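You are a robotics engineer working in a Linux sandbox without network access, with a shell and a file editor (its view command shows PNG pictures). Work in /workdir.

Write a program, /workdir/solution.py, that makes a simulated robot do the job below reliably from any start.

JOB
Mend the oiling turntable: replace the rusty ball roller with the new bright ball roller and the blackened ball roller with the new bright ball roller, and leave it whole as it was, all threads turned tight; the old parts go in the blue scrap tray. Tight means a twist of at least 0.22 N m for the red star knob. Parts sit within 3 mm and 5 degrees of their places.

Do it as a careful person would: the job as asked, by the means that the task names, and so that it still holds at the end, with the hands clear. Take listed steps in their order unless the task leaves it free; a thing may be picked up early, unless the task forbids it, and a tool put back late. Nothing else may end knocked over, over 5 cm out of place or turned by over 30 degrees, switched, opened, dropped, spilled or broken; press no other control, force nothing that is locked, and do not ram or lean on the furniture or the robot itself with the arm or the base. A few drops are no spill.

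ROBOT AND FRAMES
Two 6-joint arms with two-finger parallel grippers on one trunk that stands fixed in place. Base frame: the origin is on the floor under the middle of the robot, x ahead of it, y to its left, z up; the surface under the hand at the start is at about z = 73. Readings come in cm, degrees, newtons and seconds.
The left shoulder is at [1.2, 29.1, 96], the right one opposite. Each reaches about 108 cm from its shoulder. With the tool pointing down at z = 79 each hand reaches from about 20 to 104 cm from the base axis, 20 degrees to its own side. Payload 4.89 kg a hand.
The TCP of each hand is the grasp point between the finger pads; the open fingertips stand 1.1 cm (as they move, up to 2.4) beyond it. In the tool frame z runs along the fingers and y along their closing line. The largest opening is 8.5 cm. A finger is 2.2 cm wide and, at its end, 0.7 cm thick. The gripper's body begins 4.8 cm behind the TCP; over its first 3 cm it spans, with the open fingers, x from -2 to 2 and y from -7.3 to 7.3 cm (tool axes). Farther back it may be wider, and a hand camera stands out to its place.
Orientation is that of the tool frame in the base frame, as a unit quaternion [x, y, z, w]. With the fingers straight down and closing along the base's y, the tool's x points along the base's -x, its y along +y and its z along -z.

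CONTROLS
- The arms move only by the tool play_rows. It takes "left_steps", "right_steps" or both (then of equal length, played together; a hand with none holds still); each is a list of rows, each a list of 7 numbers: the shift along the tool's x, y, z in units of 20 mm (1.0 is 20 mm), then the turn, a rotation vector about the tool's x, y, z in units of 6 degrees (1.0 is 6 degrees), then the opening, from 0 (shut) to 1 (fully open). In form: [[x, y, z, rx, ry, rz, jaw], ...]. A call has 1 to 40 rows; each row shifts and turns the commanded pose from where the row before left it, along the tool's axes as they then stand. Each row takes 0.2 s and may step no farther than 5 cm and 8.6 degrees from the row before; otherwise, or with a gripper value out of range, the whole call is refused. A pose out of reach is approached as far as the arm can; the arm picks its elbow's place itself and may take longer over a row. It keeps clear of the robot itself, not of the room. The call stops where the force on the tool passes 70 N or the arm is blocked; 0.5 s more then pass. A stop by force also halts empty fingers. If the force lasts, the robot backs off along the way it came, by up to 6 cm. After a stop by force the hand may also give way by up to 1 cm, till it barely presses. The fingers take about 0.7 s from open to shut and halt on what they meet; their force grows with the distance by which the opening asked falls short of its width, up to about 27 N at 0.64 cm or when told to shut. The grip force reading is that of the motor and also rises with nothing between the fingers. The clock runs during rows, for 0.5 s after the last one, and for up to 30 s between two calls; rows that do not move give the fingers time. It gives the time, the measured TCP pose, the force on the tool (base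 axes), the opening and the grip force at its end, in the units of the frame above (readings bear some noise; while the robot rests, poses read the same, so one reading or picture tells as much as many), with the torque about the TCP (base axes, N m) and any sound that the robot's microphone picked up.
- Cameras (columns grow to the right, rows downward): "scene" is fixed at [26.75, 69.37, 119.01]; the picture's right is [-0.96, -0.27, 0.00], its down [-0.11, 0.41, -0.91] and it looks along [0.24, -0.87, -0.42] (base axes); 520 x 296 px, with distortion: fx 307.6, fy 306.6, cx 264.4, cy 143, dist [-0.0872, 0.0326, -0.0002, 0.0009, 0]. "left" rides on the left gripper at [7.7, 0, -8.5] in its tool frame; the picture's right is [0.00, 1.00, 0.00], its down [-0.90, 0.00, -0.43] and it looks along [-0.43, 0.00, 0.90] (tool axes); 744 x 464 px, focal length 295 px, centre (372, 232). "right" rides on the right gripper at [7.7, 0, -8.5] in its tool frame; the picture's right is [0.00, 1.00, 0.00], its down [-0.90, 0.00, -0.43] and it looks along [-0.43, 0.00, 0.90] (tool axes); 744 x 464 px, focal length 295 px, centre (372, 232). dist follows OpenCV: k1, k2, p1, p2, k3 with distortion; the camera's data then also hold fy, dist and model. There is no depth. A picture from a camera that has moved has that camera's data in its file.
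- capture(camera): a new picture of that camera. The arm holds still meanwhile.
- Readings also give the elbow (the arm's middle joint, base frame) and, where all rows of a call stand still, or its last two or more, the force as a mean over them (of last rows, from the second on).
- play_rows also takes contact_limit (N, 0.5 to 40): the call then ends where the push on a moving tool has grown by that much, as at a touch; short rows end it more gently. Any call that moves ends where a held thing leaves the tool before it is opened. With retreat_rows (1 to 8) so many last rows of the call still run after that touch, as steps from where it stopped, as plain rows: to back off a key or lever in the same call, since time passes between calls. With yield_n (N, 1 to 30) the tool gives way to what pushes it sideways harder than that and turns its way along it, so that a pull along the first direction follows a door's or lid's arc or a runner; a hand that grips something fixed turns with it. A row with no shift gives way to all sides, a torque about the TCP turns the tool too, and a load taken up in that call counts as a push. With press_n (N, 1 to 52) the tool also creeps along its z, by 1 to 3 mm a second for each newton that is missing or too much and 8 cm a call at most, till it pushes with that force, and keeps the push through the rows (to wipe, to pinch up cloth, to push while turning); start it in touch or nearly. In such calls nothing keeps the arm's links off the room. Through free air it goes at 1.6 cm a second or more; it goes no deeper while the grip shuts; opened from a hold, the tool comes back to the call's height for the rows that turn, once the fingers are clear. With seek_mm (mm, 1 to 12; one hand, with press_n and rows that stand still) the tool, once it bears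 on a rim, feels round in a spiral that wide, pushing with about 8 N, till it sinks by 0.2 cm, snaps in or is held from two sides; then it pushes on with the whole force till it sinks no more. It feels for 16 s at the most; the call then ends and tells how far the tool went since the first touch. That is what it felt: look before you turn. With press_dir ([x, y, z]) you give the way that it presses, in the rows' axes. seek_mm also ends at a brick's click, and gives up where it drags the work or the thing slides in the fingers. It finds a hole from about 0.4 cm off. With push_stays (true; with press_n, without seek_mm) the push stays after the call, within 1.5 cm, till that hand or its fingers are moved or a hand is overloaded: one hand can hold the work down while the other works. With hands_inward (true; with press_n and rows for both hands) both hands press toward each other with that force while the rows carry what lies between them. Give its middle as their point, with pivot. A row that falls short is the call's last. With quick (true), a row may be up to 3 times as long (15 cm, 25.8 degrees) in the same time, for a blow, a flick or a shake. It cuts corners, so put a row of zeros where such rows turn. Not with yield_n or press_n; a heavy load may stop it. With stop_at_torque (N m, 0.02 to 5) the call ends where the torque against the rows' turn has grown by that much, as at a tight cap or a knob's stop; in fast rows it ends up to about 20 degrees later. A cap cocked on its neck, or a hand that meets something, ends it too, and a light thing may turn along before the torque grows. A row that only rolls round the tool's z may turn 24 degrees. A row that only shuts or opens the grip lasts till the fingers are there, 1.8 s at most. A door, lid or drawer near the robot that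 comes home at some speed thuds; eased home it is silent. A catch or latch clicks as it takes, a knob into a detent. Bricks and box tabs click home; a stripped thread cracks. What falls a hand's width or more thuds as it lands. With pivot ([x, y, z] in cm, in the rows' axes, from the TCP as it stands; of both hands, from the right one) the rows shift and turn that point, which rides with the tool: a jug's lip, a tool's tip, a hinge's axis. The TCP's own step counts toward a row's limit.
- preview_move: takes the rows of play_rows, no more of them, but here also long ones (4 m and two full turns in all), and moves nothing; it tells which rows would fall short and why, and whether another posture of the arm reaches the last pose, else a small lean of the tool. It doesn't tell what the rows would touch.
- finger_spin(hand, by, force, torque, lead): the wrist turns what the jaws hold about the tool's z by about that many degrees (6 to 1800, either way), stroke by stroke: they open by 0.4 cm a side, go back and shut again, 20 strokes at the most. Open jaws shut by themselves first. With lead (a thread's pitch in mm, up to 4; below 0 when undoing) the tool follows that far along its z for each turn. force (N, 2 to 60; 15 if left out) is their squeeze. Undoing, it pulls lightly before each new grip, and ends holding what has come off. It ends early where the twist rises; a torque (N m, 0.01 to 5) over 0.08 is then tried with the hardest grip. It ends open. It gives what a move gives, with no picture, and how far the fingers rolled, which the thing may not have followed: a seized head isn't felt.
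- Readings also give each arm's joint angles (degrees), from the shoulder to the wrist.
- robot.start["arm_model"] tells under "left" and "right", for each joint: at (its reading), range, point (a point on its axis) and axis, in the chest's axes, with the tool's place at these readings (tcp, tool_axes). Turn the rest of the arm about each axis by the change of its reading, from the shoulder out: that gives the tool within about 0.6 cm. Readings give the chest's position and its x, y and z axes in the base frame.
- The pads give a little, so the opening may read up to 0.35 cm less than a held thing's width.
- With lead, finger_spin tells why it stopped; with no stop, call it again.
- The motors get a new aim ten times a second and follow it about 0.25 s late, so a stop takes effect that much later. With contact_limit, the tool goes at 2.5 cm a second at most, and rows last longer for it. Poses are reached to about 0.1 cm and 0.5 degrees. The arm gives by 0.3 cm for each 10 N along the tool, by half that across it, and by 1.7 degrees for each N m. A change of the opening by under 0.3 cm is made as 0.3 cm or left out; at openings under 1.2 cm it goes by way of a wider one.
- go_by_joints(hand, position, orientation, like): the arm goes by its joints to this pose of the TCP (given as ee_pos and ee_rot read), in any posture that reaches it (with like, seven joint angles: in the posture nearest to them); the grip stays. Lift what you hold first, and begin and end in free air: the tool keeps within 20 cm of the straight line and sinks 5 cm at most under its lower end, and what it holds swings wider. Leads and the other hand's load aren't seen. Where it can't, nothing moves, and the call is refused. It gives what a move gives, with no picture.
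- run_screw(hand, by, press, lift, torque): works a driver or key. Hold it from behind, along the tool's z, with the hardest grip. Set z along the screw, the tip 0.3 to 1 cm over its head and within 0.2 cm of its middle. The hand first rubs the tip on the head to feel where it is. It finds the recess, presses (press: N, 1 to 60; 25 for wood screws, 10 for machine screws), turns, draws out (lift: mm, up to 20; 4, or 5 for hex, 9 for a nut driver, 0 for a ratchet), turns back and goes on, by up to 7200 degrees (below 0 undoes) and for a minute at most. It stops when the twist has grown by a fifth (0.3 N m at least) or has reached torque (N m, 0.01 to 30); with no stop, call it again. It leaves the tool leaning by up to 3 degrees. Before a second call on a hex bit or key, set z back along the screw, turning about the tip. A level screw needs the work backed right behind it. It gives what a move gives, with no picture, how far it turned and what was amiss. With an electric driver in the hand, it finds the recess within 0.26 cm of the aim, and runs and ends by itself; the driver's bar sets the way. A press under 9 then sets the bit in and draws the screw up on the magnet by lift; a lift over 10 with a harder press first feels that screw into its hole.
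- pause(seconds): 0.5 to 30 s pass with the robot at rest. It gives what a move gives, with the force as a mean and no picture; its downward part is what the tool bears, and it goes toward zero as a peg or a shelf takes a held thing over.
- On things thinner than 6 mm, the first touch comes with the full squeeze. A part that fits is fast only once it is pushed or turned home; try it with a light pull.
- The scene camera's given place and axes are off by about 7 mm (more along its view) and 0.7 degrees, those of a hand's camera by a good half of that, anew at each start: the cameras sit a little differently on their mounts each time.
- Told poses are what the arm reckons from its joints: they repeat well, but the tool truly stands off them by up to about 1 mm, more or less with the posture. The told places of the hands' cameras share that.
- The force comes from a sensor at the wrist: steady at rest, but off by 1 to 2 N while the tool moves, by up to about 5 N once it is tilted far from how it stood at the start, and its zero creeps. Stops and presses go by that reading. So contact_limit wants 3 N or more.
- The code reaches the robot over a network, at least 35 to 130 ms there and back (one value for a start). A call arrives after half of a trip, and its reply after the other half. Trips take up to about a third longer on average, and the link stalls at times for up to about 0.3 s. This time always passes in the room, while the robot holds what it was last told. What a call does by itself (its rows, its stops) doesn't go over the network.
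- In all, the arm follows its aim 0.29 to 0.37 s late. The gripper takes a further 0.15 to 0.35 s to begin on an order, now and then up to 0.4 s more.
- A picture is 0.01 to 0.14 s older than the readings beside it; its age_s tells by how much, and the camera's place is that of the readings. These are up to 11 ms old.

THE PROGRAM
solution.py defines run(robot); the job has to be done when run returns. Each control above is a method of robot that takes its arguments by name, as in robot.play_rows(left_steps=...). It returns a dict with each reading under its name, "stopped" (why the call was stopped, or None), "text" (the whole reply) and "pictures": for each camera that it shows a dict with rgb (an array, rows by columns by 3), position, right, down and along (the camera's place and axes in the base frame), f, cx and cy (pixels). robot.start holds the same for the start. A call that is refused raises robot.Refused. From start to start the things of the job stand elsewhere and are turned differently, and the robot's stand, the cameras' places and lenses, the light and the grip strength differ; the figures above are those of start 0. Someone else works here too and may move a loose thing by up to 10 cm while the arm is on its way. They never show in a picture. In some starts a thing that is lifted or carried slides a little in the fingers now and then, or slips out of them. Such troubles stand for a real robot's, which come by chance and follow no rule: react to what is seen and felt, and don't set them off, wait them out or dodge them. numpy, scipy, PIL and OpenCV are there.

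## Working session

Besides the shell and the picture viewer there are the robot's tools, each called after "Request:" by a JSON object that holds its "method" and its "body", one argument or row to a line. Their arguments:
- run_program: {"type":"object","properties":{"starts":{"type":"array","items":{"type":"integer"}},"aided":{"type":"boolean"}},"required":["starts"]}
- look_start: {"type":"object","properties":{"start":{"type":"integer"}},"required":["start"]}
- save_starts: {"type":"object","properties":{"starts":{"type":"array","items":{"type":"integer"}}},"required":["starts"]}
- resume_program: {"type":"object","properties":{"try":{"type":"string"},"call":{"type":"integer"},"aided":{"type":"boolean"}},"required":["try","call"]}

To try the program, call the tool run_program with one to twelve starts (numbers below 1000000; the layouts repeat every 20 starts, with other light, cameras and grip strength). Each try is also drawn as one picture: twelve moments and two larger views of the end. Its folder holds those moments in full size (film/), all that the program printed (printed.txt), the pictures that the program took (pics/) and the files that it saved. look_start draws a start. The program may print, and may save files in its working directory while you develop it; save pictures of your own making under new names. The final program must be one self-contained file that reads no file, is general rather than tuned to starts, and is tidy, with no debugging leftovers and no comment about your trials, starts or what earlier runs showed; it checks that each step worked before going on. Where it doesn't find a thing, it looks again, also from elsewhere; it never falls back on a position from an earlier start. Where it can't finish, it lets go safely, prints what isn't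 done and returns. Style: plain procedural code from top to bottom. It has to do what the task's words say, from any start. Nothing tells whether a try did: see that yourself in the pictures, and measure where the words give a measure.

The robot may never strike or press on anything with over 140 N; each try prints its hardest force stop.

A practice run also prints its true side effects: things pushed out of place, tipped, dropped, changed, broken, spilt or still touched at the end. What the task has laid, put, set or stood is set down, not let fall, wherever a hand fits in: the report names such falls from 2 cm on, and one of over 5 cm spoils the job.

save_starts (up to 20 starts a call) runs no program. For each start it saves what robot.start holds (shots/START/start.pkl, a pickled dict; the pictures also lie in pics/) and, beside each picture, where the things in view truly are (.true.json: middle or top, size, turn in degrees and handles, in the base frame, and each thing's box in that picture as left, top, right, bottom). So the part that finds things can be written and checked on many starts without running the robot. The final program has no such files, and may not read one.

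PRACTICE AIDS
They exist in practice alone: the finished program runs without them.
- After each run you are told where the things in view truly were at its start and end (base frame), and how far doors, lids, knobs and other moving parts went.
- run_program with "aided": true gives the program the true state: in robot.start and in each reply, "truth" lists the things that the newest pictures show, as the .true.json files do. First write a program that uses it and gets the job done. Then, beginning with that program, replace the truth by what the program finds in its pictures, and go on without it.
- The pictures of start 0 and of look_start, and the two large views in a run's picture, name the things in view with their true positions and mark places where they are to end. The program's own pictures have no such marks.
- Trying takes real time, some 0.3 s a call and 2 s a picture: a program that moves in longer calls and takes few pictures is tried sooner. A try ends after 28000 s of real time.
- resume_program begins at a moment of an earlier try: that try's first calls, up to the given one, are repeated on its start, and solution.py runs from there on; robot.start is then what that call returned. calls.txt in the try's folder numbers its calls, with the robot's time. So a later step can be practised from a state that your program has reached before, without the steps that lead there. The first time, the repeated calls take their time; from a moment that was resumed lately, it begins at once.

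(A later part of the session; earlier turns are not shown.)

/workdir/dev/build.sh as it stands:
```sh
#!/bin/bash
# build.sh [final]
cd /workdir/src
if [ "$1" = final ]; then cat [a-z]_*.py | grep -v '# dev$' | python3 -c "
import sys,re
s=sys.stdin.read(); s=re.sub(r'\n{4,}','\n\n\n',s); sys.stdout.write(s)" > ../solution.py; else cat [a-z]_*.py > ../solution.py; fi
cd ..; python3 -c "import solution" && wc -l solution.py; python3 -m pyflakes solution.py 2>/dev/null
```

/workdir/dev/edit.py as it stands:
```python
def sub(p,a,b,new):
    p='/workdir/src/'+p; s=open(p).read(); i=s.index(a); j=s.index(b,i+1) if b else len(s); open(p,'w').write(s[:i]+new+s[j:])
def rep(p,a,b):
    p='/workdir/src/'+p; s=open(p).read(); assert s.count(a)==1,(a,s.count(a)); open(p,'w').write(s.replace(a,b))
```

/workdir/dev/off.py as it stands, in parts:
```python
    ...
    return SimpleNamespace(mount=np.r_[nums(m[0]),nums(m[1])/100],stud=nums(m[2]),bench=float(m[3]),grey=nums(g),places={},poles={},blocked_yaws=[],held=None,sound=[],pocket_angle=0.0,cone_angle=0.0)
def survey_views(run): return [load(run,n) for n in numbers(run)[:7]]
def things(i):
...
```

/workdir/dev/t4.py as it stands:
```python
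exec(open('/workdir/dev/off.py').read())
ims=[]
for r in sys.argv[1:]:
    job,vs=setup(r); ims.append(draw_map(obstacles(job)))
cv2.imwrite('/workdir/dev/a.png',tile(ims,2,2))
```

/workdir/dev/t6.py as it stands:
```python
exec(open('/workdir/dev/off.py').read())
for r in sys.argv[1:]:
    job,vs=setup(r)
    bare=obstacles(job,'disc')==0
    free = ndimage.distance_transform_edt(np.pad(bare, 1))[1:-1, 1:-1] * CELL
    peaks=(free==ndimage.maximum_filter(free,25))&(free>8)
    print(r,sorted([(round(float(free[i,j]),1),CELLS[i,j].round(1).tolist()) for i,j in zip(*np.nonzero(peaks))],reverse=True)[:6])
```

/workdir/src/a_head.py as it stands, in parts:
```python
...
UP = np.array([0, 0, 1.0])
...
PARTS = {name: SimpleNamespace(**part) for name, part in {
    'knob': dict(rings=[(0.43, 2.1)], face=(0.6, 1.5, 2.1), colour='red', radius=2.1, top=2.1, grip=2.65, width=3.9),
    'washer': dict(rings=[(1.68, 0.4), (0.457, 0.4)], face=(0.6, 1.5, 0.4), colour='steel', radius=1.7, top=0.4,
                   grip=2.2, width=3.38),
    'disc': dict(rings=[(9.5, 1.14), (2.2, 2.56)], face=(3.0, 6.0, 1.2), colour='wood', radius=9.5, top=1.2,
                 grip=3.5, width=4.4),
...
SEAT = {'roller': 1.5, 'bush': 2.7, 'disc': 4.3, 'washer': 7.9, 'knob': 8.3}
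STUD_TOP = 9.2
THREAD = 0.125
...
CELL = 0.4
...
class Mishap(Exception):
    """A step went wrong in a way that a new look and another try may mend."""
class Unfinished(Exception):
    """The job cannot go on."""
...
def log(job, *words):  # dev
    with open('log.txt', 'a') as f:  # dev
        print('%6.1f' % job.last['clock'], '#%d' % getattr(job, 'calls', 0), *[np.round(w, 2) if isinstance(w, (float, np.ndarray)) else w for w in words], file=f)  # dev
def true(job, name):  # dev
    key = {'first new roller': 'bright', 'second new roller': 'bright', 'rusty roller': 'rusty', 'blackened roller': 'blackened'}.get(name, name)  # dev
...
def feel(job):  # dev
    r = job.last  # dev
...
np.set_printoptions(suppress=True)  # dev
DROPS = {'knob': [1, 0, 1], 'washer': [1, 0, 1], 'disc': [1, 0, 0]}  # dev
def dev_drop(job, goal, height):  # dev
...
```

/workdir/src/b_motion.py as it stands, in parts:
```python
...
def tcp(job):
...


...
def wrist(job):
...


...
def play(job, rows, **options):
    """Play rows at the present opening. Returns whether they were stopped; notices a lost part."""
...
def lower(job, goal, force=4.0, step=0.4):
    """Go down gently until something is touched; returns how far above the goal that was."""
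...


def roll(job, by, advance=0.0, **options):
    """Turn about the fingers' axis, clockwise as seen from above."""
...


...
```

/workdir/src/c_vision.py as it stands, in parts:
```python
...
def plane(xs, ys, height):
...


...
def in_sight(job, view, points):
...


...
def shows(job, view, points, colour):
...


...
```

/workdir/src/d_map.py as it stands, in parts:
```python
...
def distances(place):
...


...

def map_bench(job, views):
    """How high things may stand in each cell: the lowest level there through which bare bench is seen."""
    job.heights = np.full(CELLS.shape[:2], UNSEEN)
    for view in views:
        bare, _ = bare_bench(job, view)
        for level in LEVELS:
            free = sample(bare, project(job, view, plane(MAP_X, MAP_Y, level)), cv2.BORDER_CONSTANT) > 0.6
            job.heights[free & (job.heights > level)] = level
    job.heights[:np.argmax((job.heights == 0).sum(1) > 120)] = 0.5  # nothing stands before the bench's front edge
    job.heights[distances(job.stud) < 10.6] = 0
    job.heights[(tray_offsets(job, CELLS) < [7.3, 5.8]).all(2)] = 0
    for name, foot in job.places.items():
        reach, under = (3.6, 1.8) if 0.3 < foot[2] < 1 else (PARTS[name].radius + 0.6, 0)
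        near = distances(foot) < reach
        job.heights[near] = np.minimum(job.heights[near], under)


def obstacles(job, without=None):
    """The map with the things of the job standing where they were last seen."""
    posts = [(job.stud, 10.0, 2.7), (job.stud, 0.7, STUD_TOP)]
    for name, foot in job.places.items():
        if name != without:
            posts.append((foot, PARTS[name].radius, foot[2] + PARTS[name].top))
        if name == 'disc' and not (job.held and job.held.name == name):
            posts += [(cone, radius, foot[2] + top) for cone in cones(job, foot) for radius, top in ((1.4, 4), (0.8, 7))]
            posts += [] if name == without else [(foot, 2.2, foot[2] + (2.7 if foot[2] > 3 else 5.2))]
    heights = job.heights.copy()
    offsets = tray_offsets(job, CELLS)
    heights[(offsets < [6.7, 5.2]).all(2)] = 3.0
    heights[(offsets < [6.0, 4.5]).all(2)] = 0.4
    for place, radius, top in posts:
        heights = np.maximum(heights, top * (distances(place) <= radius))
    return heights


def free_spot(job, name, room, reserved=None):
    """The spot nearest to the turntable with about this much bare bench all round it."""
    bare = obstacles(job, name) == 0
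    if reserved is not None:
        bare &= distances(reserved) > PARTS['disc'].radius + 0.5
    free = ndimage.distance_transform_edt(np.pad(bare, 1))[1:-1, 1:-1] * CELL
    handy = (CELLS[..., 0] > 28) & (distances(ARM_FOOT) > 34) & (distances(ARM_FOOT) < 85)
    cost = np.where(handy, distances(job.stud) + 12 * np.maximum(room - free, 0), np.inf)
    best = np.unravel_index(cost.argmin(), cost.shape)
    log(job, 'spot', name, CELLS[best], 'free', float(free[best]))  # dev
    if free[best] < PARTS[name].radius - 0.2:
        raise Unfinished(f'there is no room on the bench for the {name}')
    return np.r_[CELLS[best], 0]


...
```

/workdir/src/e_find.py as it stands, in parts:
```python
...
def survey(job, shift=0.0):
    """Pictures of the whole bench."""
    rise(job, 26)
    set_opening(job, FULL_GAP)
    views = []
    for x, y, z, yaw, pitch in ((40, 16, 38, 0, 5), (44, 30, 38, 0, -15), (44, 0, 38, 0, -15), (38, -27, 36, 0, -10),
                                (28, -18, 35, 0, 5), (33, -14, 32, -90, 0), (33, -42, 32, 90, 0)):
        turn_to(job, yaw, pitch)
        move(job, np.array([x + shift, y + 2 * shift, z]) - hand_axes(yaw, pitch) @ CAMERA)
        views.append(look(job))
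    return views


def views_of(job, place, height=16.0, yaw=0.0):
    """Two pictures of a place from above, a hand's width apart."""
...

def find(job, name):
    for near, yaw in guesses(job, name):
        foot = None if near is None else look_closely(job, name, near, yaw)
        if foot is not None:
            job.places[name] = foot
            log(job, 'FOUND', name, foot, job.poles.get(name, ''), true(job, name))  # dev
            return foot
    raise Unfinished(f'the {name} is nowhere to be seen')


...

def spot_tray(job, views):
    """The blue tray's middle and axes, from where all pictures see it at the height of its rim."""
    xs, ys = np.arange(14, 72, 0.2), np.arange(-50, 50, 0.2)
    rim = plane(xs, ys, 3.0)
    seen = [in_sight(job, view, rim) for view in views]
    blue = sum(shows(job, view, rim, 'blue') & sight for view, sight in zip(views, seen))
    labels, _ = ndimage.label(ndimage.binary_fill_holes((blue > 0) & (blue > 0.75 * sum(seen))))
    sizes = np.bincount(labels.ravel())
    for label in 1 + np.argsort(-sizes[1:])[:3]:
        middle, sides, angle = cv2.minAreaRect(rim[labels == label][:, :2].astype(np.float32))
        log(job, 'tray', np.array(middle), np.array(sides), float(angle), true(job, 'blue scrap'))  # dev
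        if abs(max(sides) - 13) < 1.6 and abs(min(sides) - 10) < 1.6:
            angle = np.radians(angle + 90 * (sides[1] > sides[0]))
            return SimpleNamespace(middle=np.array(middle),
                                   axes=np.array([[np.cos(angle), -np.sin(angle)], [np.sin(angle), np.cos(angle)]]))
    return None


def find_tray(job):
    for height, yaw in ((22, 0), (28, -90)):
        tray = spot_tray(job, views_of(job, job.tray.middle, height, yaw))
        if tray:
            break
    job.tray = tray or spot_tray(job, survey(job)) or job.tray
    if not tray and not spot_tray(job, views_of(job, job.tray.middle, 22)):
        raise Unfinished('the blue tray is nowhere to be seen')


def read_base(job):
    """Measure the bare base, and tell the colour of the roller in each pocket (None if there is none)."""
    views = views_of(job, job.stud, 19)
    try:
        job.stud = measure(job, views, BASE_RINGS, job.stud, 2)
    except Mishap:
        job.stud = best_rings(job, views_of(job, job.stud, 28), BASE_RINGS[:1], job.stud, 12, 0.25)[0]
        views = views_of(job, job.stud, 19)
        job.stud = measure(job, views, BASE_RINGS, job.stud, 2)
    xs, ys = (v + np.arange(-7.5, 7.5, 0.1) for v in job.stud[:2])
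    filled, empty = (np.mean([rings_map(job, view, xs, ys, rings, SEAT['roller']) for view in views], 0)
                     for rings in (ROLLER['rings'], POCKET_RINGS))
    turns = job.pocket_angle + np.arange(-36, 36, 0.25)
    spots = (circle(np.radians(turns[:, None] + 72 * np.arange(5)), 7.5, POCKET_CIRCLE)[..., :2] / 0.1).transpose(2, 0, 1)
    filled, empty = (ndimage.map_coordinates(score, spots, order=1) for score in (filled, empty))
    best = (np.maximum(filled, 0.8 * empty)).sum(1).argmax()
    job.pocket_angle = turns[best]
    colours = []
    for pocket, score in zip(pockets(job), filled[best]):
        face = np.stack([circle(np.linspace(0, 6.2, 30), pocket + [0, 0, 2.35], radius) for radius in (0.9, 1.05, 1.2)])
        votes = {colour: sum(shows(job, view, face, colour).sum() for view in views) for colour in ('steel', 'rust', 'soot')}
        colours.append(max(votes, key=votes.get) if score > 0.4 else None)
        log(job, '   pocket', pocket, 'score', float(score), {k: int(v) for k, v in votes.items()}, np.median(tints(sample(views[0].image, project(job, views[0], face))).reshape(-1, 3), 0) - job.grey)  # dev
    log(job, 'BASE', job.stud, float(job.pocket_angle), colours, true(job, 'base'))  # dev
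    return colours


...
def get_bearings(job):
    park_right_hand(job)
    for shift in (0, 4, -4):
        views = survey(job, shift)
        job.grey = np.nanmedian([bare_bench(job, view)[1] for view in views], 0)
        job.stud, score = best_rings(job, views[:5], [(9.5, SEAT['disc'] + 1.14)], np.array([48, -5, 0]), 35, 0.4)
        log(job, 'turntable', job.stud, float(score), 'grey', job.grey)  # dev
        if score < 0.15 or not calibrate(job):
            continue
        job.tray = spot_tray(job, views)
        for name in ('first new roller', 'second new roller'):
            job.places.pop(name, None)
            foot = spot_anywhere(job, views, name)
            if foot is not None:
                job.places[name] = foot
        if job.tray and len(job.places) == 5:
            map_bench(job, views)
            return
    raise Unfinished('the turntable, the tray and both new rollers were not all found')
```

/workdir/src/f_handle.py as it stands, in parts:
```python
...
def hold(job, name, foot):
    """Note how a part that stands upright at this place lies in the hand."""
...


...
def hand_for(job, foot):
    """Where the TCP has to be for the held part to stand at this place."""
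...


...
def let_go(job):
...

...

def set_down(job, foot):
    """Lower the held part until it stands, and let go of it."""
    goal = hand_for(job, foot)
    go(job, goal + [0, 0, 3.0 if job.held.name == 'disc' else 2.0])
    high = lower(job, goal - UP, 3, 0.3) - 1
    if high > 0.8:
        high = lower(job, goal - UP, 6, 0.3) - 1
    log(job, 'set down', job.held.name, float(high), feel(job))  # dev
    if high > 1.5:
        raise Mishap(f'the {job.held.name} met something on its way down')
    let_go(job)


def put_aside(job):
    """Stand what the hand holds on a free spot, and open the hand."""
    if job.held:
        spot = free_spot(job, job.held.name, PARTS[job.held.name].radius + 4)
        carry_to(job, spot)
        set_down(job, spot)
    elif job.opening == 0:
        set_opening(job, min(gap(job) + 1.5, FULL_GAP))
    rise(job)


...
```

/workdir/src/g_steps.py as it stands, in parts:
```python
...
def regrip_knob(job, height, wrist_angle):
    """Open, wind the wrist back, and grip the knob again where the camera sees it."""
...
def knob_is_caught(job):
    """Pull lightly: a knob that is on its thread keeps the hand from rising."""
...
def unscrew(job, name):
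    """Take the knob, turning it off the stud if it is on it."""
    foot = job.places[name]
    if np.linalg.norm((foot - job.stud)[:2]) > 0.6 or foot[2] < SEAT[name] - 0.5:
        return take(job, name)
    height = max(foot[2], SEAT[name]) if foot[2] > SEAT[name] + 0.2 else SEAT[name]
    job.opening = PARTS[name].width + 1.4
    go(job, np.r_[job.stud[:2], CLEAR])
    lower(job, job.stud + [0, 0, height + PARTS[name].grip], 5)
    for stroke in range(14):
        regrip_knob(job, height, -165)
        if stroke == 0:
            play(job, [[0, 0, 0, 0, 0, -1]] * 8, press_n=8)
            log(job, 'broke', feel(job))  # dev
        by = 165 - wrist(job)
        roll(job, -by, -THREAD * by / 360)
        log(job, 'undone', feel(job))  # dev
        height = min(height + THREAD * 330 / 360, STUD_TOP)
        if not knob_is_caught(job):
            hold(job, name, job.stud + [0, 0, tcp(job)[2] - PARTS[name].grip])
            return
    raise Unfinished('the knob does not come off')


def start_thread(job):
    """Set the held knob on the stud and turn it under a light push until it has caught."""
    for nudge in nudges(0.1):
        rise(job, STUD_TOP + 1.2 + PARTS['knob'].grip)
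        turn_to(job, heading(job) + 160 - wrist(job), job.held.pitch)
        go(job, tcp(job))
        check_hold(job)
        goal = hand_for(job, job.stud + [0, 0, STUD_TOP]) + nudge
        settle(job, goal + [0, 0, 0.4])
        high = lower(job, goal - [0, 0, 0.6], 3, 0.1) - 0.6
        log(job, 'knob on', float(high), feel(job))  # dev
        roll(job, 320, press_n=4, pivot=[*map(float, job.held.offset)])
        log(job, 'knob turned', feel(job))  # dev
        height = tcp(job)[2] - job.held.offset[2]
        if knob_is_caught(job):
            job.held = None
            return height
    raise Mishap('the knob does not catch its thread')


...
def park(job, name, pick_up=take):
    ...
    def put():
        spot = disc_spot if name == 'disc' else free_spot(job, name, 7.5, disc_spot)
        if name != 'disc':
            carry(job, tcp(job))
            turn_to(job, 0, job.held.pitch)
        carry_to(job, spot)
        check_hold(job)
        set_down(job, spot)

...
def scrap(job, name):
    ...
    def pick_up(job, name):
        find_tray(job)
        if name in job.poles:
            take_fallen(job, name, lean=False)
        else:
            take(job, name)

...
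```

View /workdir/dev/a.png

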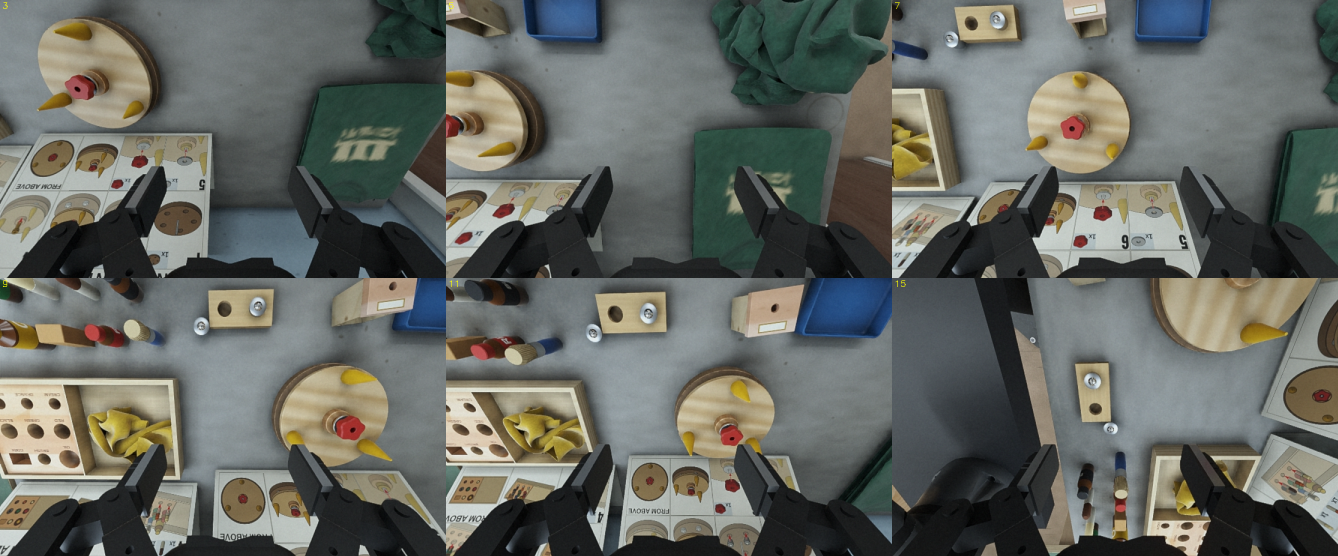

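```bash
cd /workdir && cat > /tmp/e.py <<'EOF'
exec(open('/workdir/dev/edit.py').read())
sub('g_steps.py',"    for stroke in range(14):\n        regrip_knob(job, height, -165)","def start_thread",'''    regrip_knob(job, height, -165)
    if height == SEAT[name]:
        play(job, [[0, 0, 0, 0, 0, -1]] * 8, press_n=8)  # the push keeps the base from turning along
        log(job, 'broke', feel(job))  # dev
    for _ in range(14):
        if not knob_is_caught(job):
            return hold(job, name, job.stud + [0, 0, tcp(job)[2] - PARTS[name].grip])
        if wrist(job) > 0:
            regrip_knob(job, height, -165)
        before = wrist(job)
        roll(job, before - 165, THREAD * (before - 165) / 360, stop_at_torque=0.2)
        log(job, 'undone', feel(job))  # dev
        height = min(height + THREAD * (wrist(job) - before) / 360, STUD_TOP)
    raise Unfinished('the knob does not come off')


''')
rep('g_steps.py',"height = max(foot[2], SEAT[name]) if foot[2] > SEAT[name] + 0.2 else SEAT[name]","height = foot[2] if foot[2] > SEAT[name] + 0.2 else SEAT[name]")
rep('g_steps.py',"spot = disc_spot if name == 'disc' else free_spot(job, name, 7.5, disc_spot)","spot = free_spot(job, name, 12) if name == 'disc' else free_spot(job, name, 7.5, disc_spot)")
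sub('f_handle.py',"def set_down","def put_aside",'''def set_down(job, foot):
    """Lower the held part until it stands, and let go of it. A spot that proves to be taken is marked on the map."""
    name, goal = job.held.name, hand_for(job, foot)
    lower(job, goal + (3.0 if name == 'disc' else 2.0) * UP, 5, 0.5)
    high = lower(job, goal - UP, 3, 0.3) - 1
    if high > 0.8:
        high = lower(job, goal - UP, 6, 0.3) - 1
    log(job, 'set down', name, float(high), feel(job))  # dev
    if high > (0.9 if name == 'disc' else 1.5):
        job.heights[distances(foot) < 2.5] = np.ceil(high)
        raise Mishap(f'the {name} met something on its way down')
    let_go(job)


''')
rep('d_map.py',"""    cost = np.where(handy, distances(job.stud) + 12 * np.maximum(room - free, 0), np.inf)
""","""    cramped = 12 * np.maximum(room - free, 0) + 200 * np.maximum(PARTS[name].radius + 1.2 - free, 0)
    cost = np.where(handy, distances(job.stud) + cramped, np.inf)
""")
rep('d_map.py',"""        job.heights[near] = np.minimum(job.heights[near], under)
""","""        job.heights[near] = np.minimum(job.heights[near], under)
    labels, _ = ndimage.label(job.heights >= 4)
    slender = np.bincount(labels.ravel())[labels] * CELL ** 2 < 8
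    job.heights[slender] = np.maximum(job.heights[slender], 12)  # the top of a slender thing is easily missed
""")
rep('d_map.py',"heights = np.maximum(heights, top * (distances(place) <= radius))","heights = np.maximum(heights, top * (distances(place) <= radius + CELL / 2))")
rep('e_find.py',"""    for x, y, z, yaw, pitch in ((40, 16, 38, 0, 5), (44, 30, 38, 0, -15), (44, 0, 38, 0, -15), (38, -27, 36, 0, -10),
                                (28, -18, 35, 0, 5), (33, -14, 32, -90, 0), (33, -42, 32, 90, 0)):""",
"""    for x, y, z, yaw, pitch in ((40, 16, 38, 0, 5), (44, 30, 38, 0, -15), (30, 17, 35, 0, -15), (44, 0, 38, 0, -15),
                                (38, -27, 36, 0, -10), (28, -18, 35, 0, 5), (33, -14, 32, -90, 0), (33, -42, 32, 90, 0)):""")
rep('e_find.py',"views[:5]","views[:6]")
sub('e_find.py',"def spot_tray","def read_base",'''def spot_tray(job, views):
    """Of the patches that all pictures see blue at the height of the tray's rim, the one most like the tray."""
    xs, ys = np.arange(14, 72, 0.2), np.arange(-50, 50, 0.2)
    rim = plane(xs, ys, 3.0)
    seen = [in_sight(job, view, rim) for view in views]
    blue = sum(shows(job, view, rim, 'blue') & sight for view, sight in zip(views, seen))
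    labels, _ = ndimage.label(ndimage.binary_fill_holes((blue > 0) & (blue > 0.75 * sum(seen))))
    patches = []
    for label in 1 + np.flatnonzero(np.bincount(labels.ravel())[1:] > 600):
        middle, sides, angle = cv2.minAreaRect(rim[labels == label][:, :2].astype(np.float32))
        log(job, 'tray', np.array(middle), np.array(sides), float(angle), true(job, 'blue scrap'))  # dev
        turn = Rotation.from_euler('z', angle + 90 * (sides[1] > sides[0]), degrees=True).as_matrix()
        patches.append(SimpleNamespace(middle=np.array(middle), axes=turn[:2, :2], misfit=abs(np.sort(sides) - [10, 13]).max()))
    return min(patches, key=lambda patch: patch.misfit, default=None)


def find_tray(job):
    """Look at the tray from above until it is seen whole."""
    for height, yaw in ((22, 0), (22, 0), (28, -90), (28, 80), (28, 0)):
        tray = spot_tray(job, views_of(job, job.tray.middle, height, yaw))
        job.tray = tray or spot_tray(job, survey(job)) or job.tray
        if tray and tray.misfit < 1.4:
            return
    raise Unfinished('the blue tray is nowhere to be seen')


''')
rep('e_find.py',"""            map_bench(job, views)
            return
""","""            find_tray(job)
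            map_bench(job, views)
            return
""")
rep('e_find.py',"""            job.places[name] = foot
            log(job, 'FOUND'""","""            job.places[name] = foot
            follow_turntable(job, name, foot)
            log(job, 'FOUND'""")
rep('e_find.py',"def find(job, name):",'''def follow_turntable(job, name, foot):
    """A part that is found as high as its seat, but elsewhere, shows that the whole turntable has been moved."""
    shift = (foot - job.stud) * [1, 1, 0]
    if name in SEAT and abs(foot[2] - SEAT[name]) < 0.3 and np.linalg.norm(shift) > 0.6:
        job.places.update({other: place + shift for other, place in job.places.items()
                           if other in SEAT and other != name and place[2] > SEAT['bush']})
        job.stud = job.stud + shift


def find(job, name):''')
EOF
python3 /tmp/e.py && bash dev/build.sh && python3 dev/t4.py 023_start54 022_start208 023_start51 016_start37 018_start41 022_start203 && python3 dev/t6.py 023_start54
```

```text
1437 solution.py
```

View /workdir/dev/a.png

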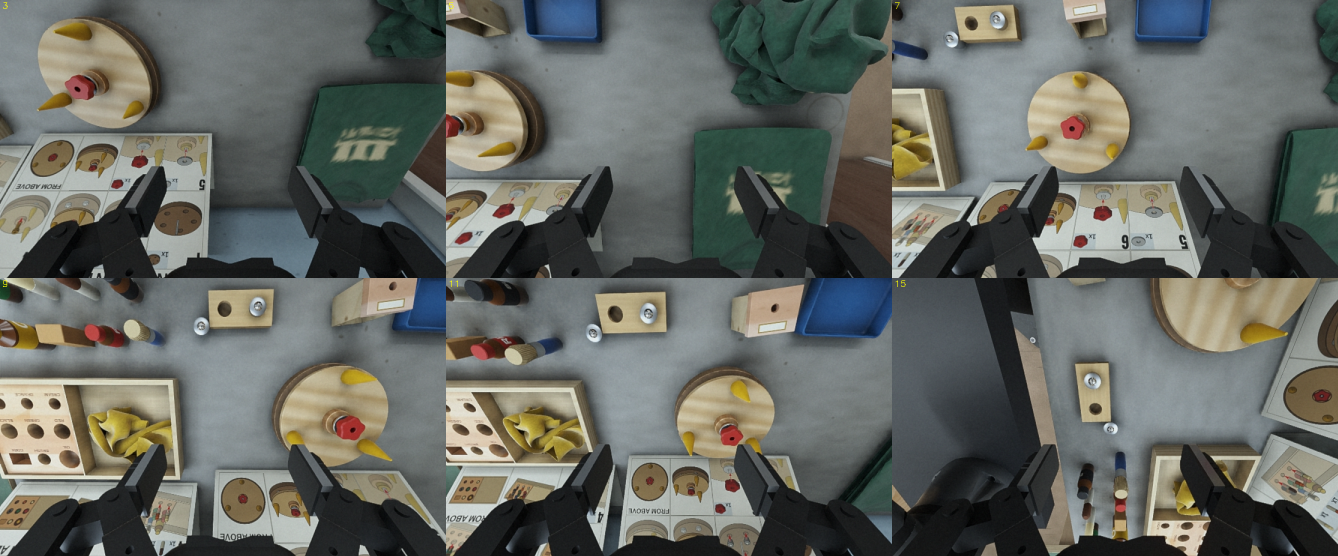

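```bash
cd /workdir && echo "exit 0" >> dev/build.sh; python3 -m pyflakes solution.py 2>&1 | head -3; python3 dev/t4.py 023_start54 022_start208 023_start51 016_start37 018_start41 022_start203; python3 dev/t6.py 023_start54
```

```text
python3.13: No module named pyflakes
023_start54 [(9.9, [50.0, 25.2]), (9.3, [47.2, -26.0]), (8.8, [70.0, 26.0]), (8.8, [64.8, 26.0]), (8.8, [64.4, 26.0]), (8.8, [61.6, 26.0])]
```

View /workdir/dev/a.png

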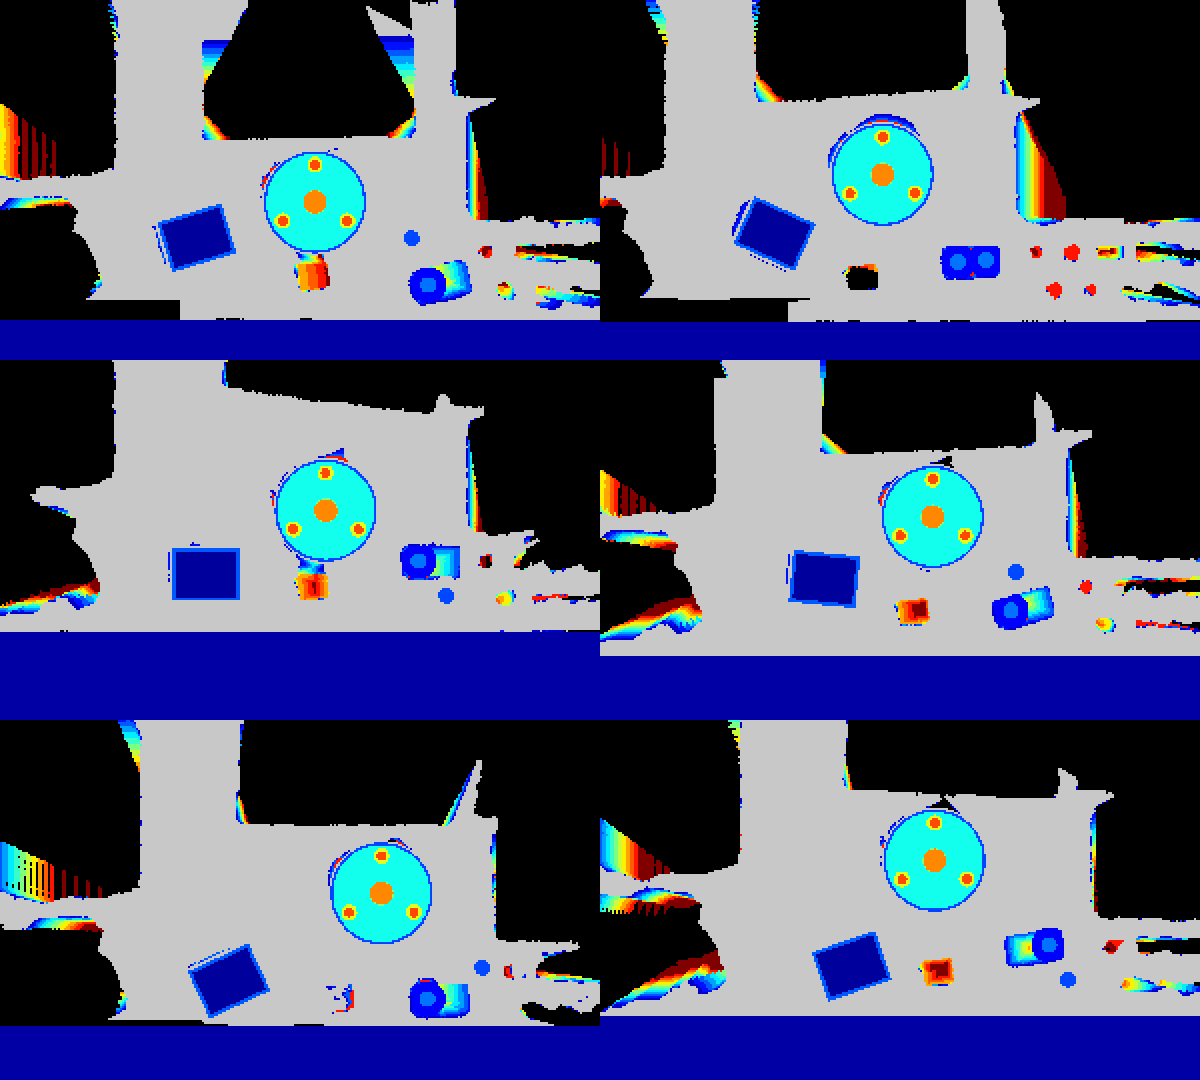

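```bash
cd /workdir && cat > /tmp/e.py <<'EOF'
exec(open('/workdir/dev/edit.py').read())
rep('d_map.py',"""    labels, _ = ndimage.label(job.heights >= 4)
    slender = np.bincount(labels.ravel())[labels] * CELL ** 2 < 8
""","""    labels, _ = ndimage.label(job.heights > 0)
    slender = (np.bincount(labels.ravel())[labels] * CELL ** 2 < 10) & (job.heights >= 4) & (distances(job.stud) > 13)
""")
rep('a_head.py',"DROPS = {'knob': [1, 0, 1], 'washer': [1, 0, 1], 'disc': [1, 0, 0]}","DROPS = {'knob': [1]}")
EOF
python3 /tmp/e.py && sed -i 's/numbers(run)\[:7\]/numbers(run)[:7 if int(run[:3])<24 else 8]/' dev/off.py && bash dev/build.sh
```

```text
1437 solution.py
```

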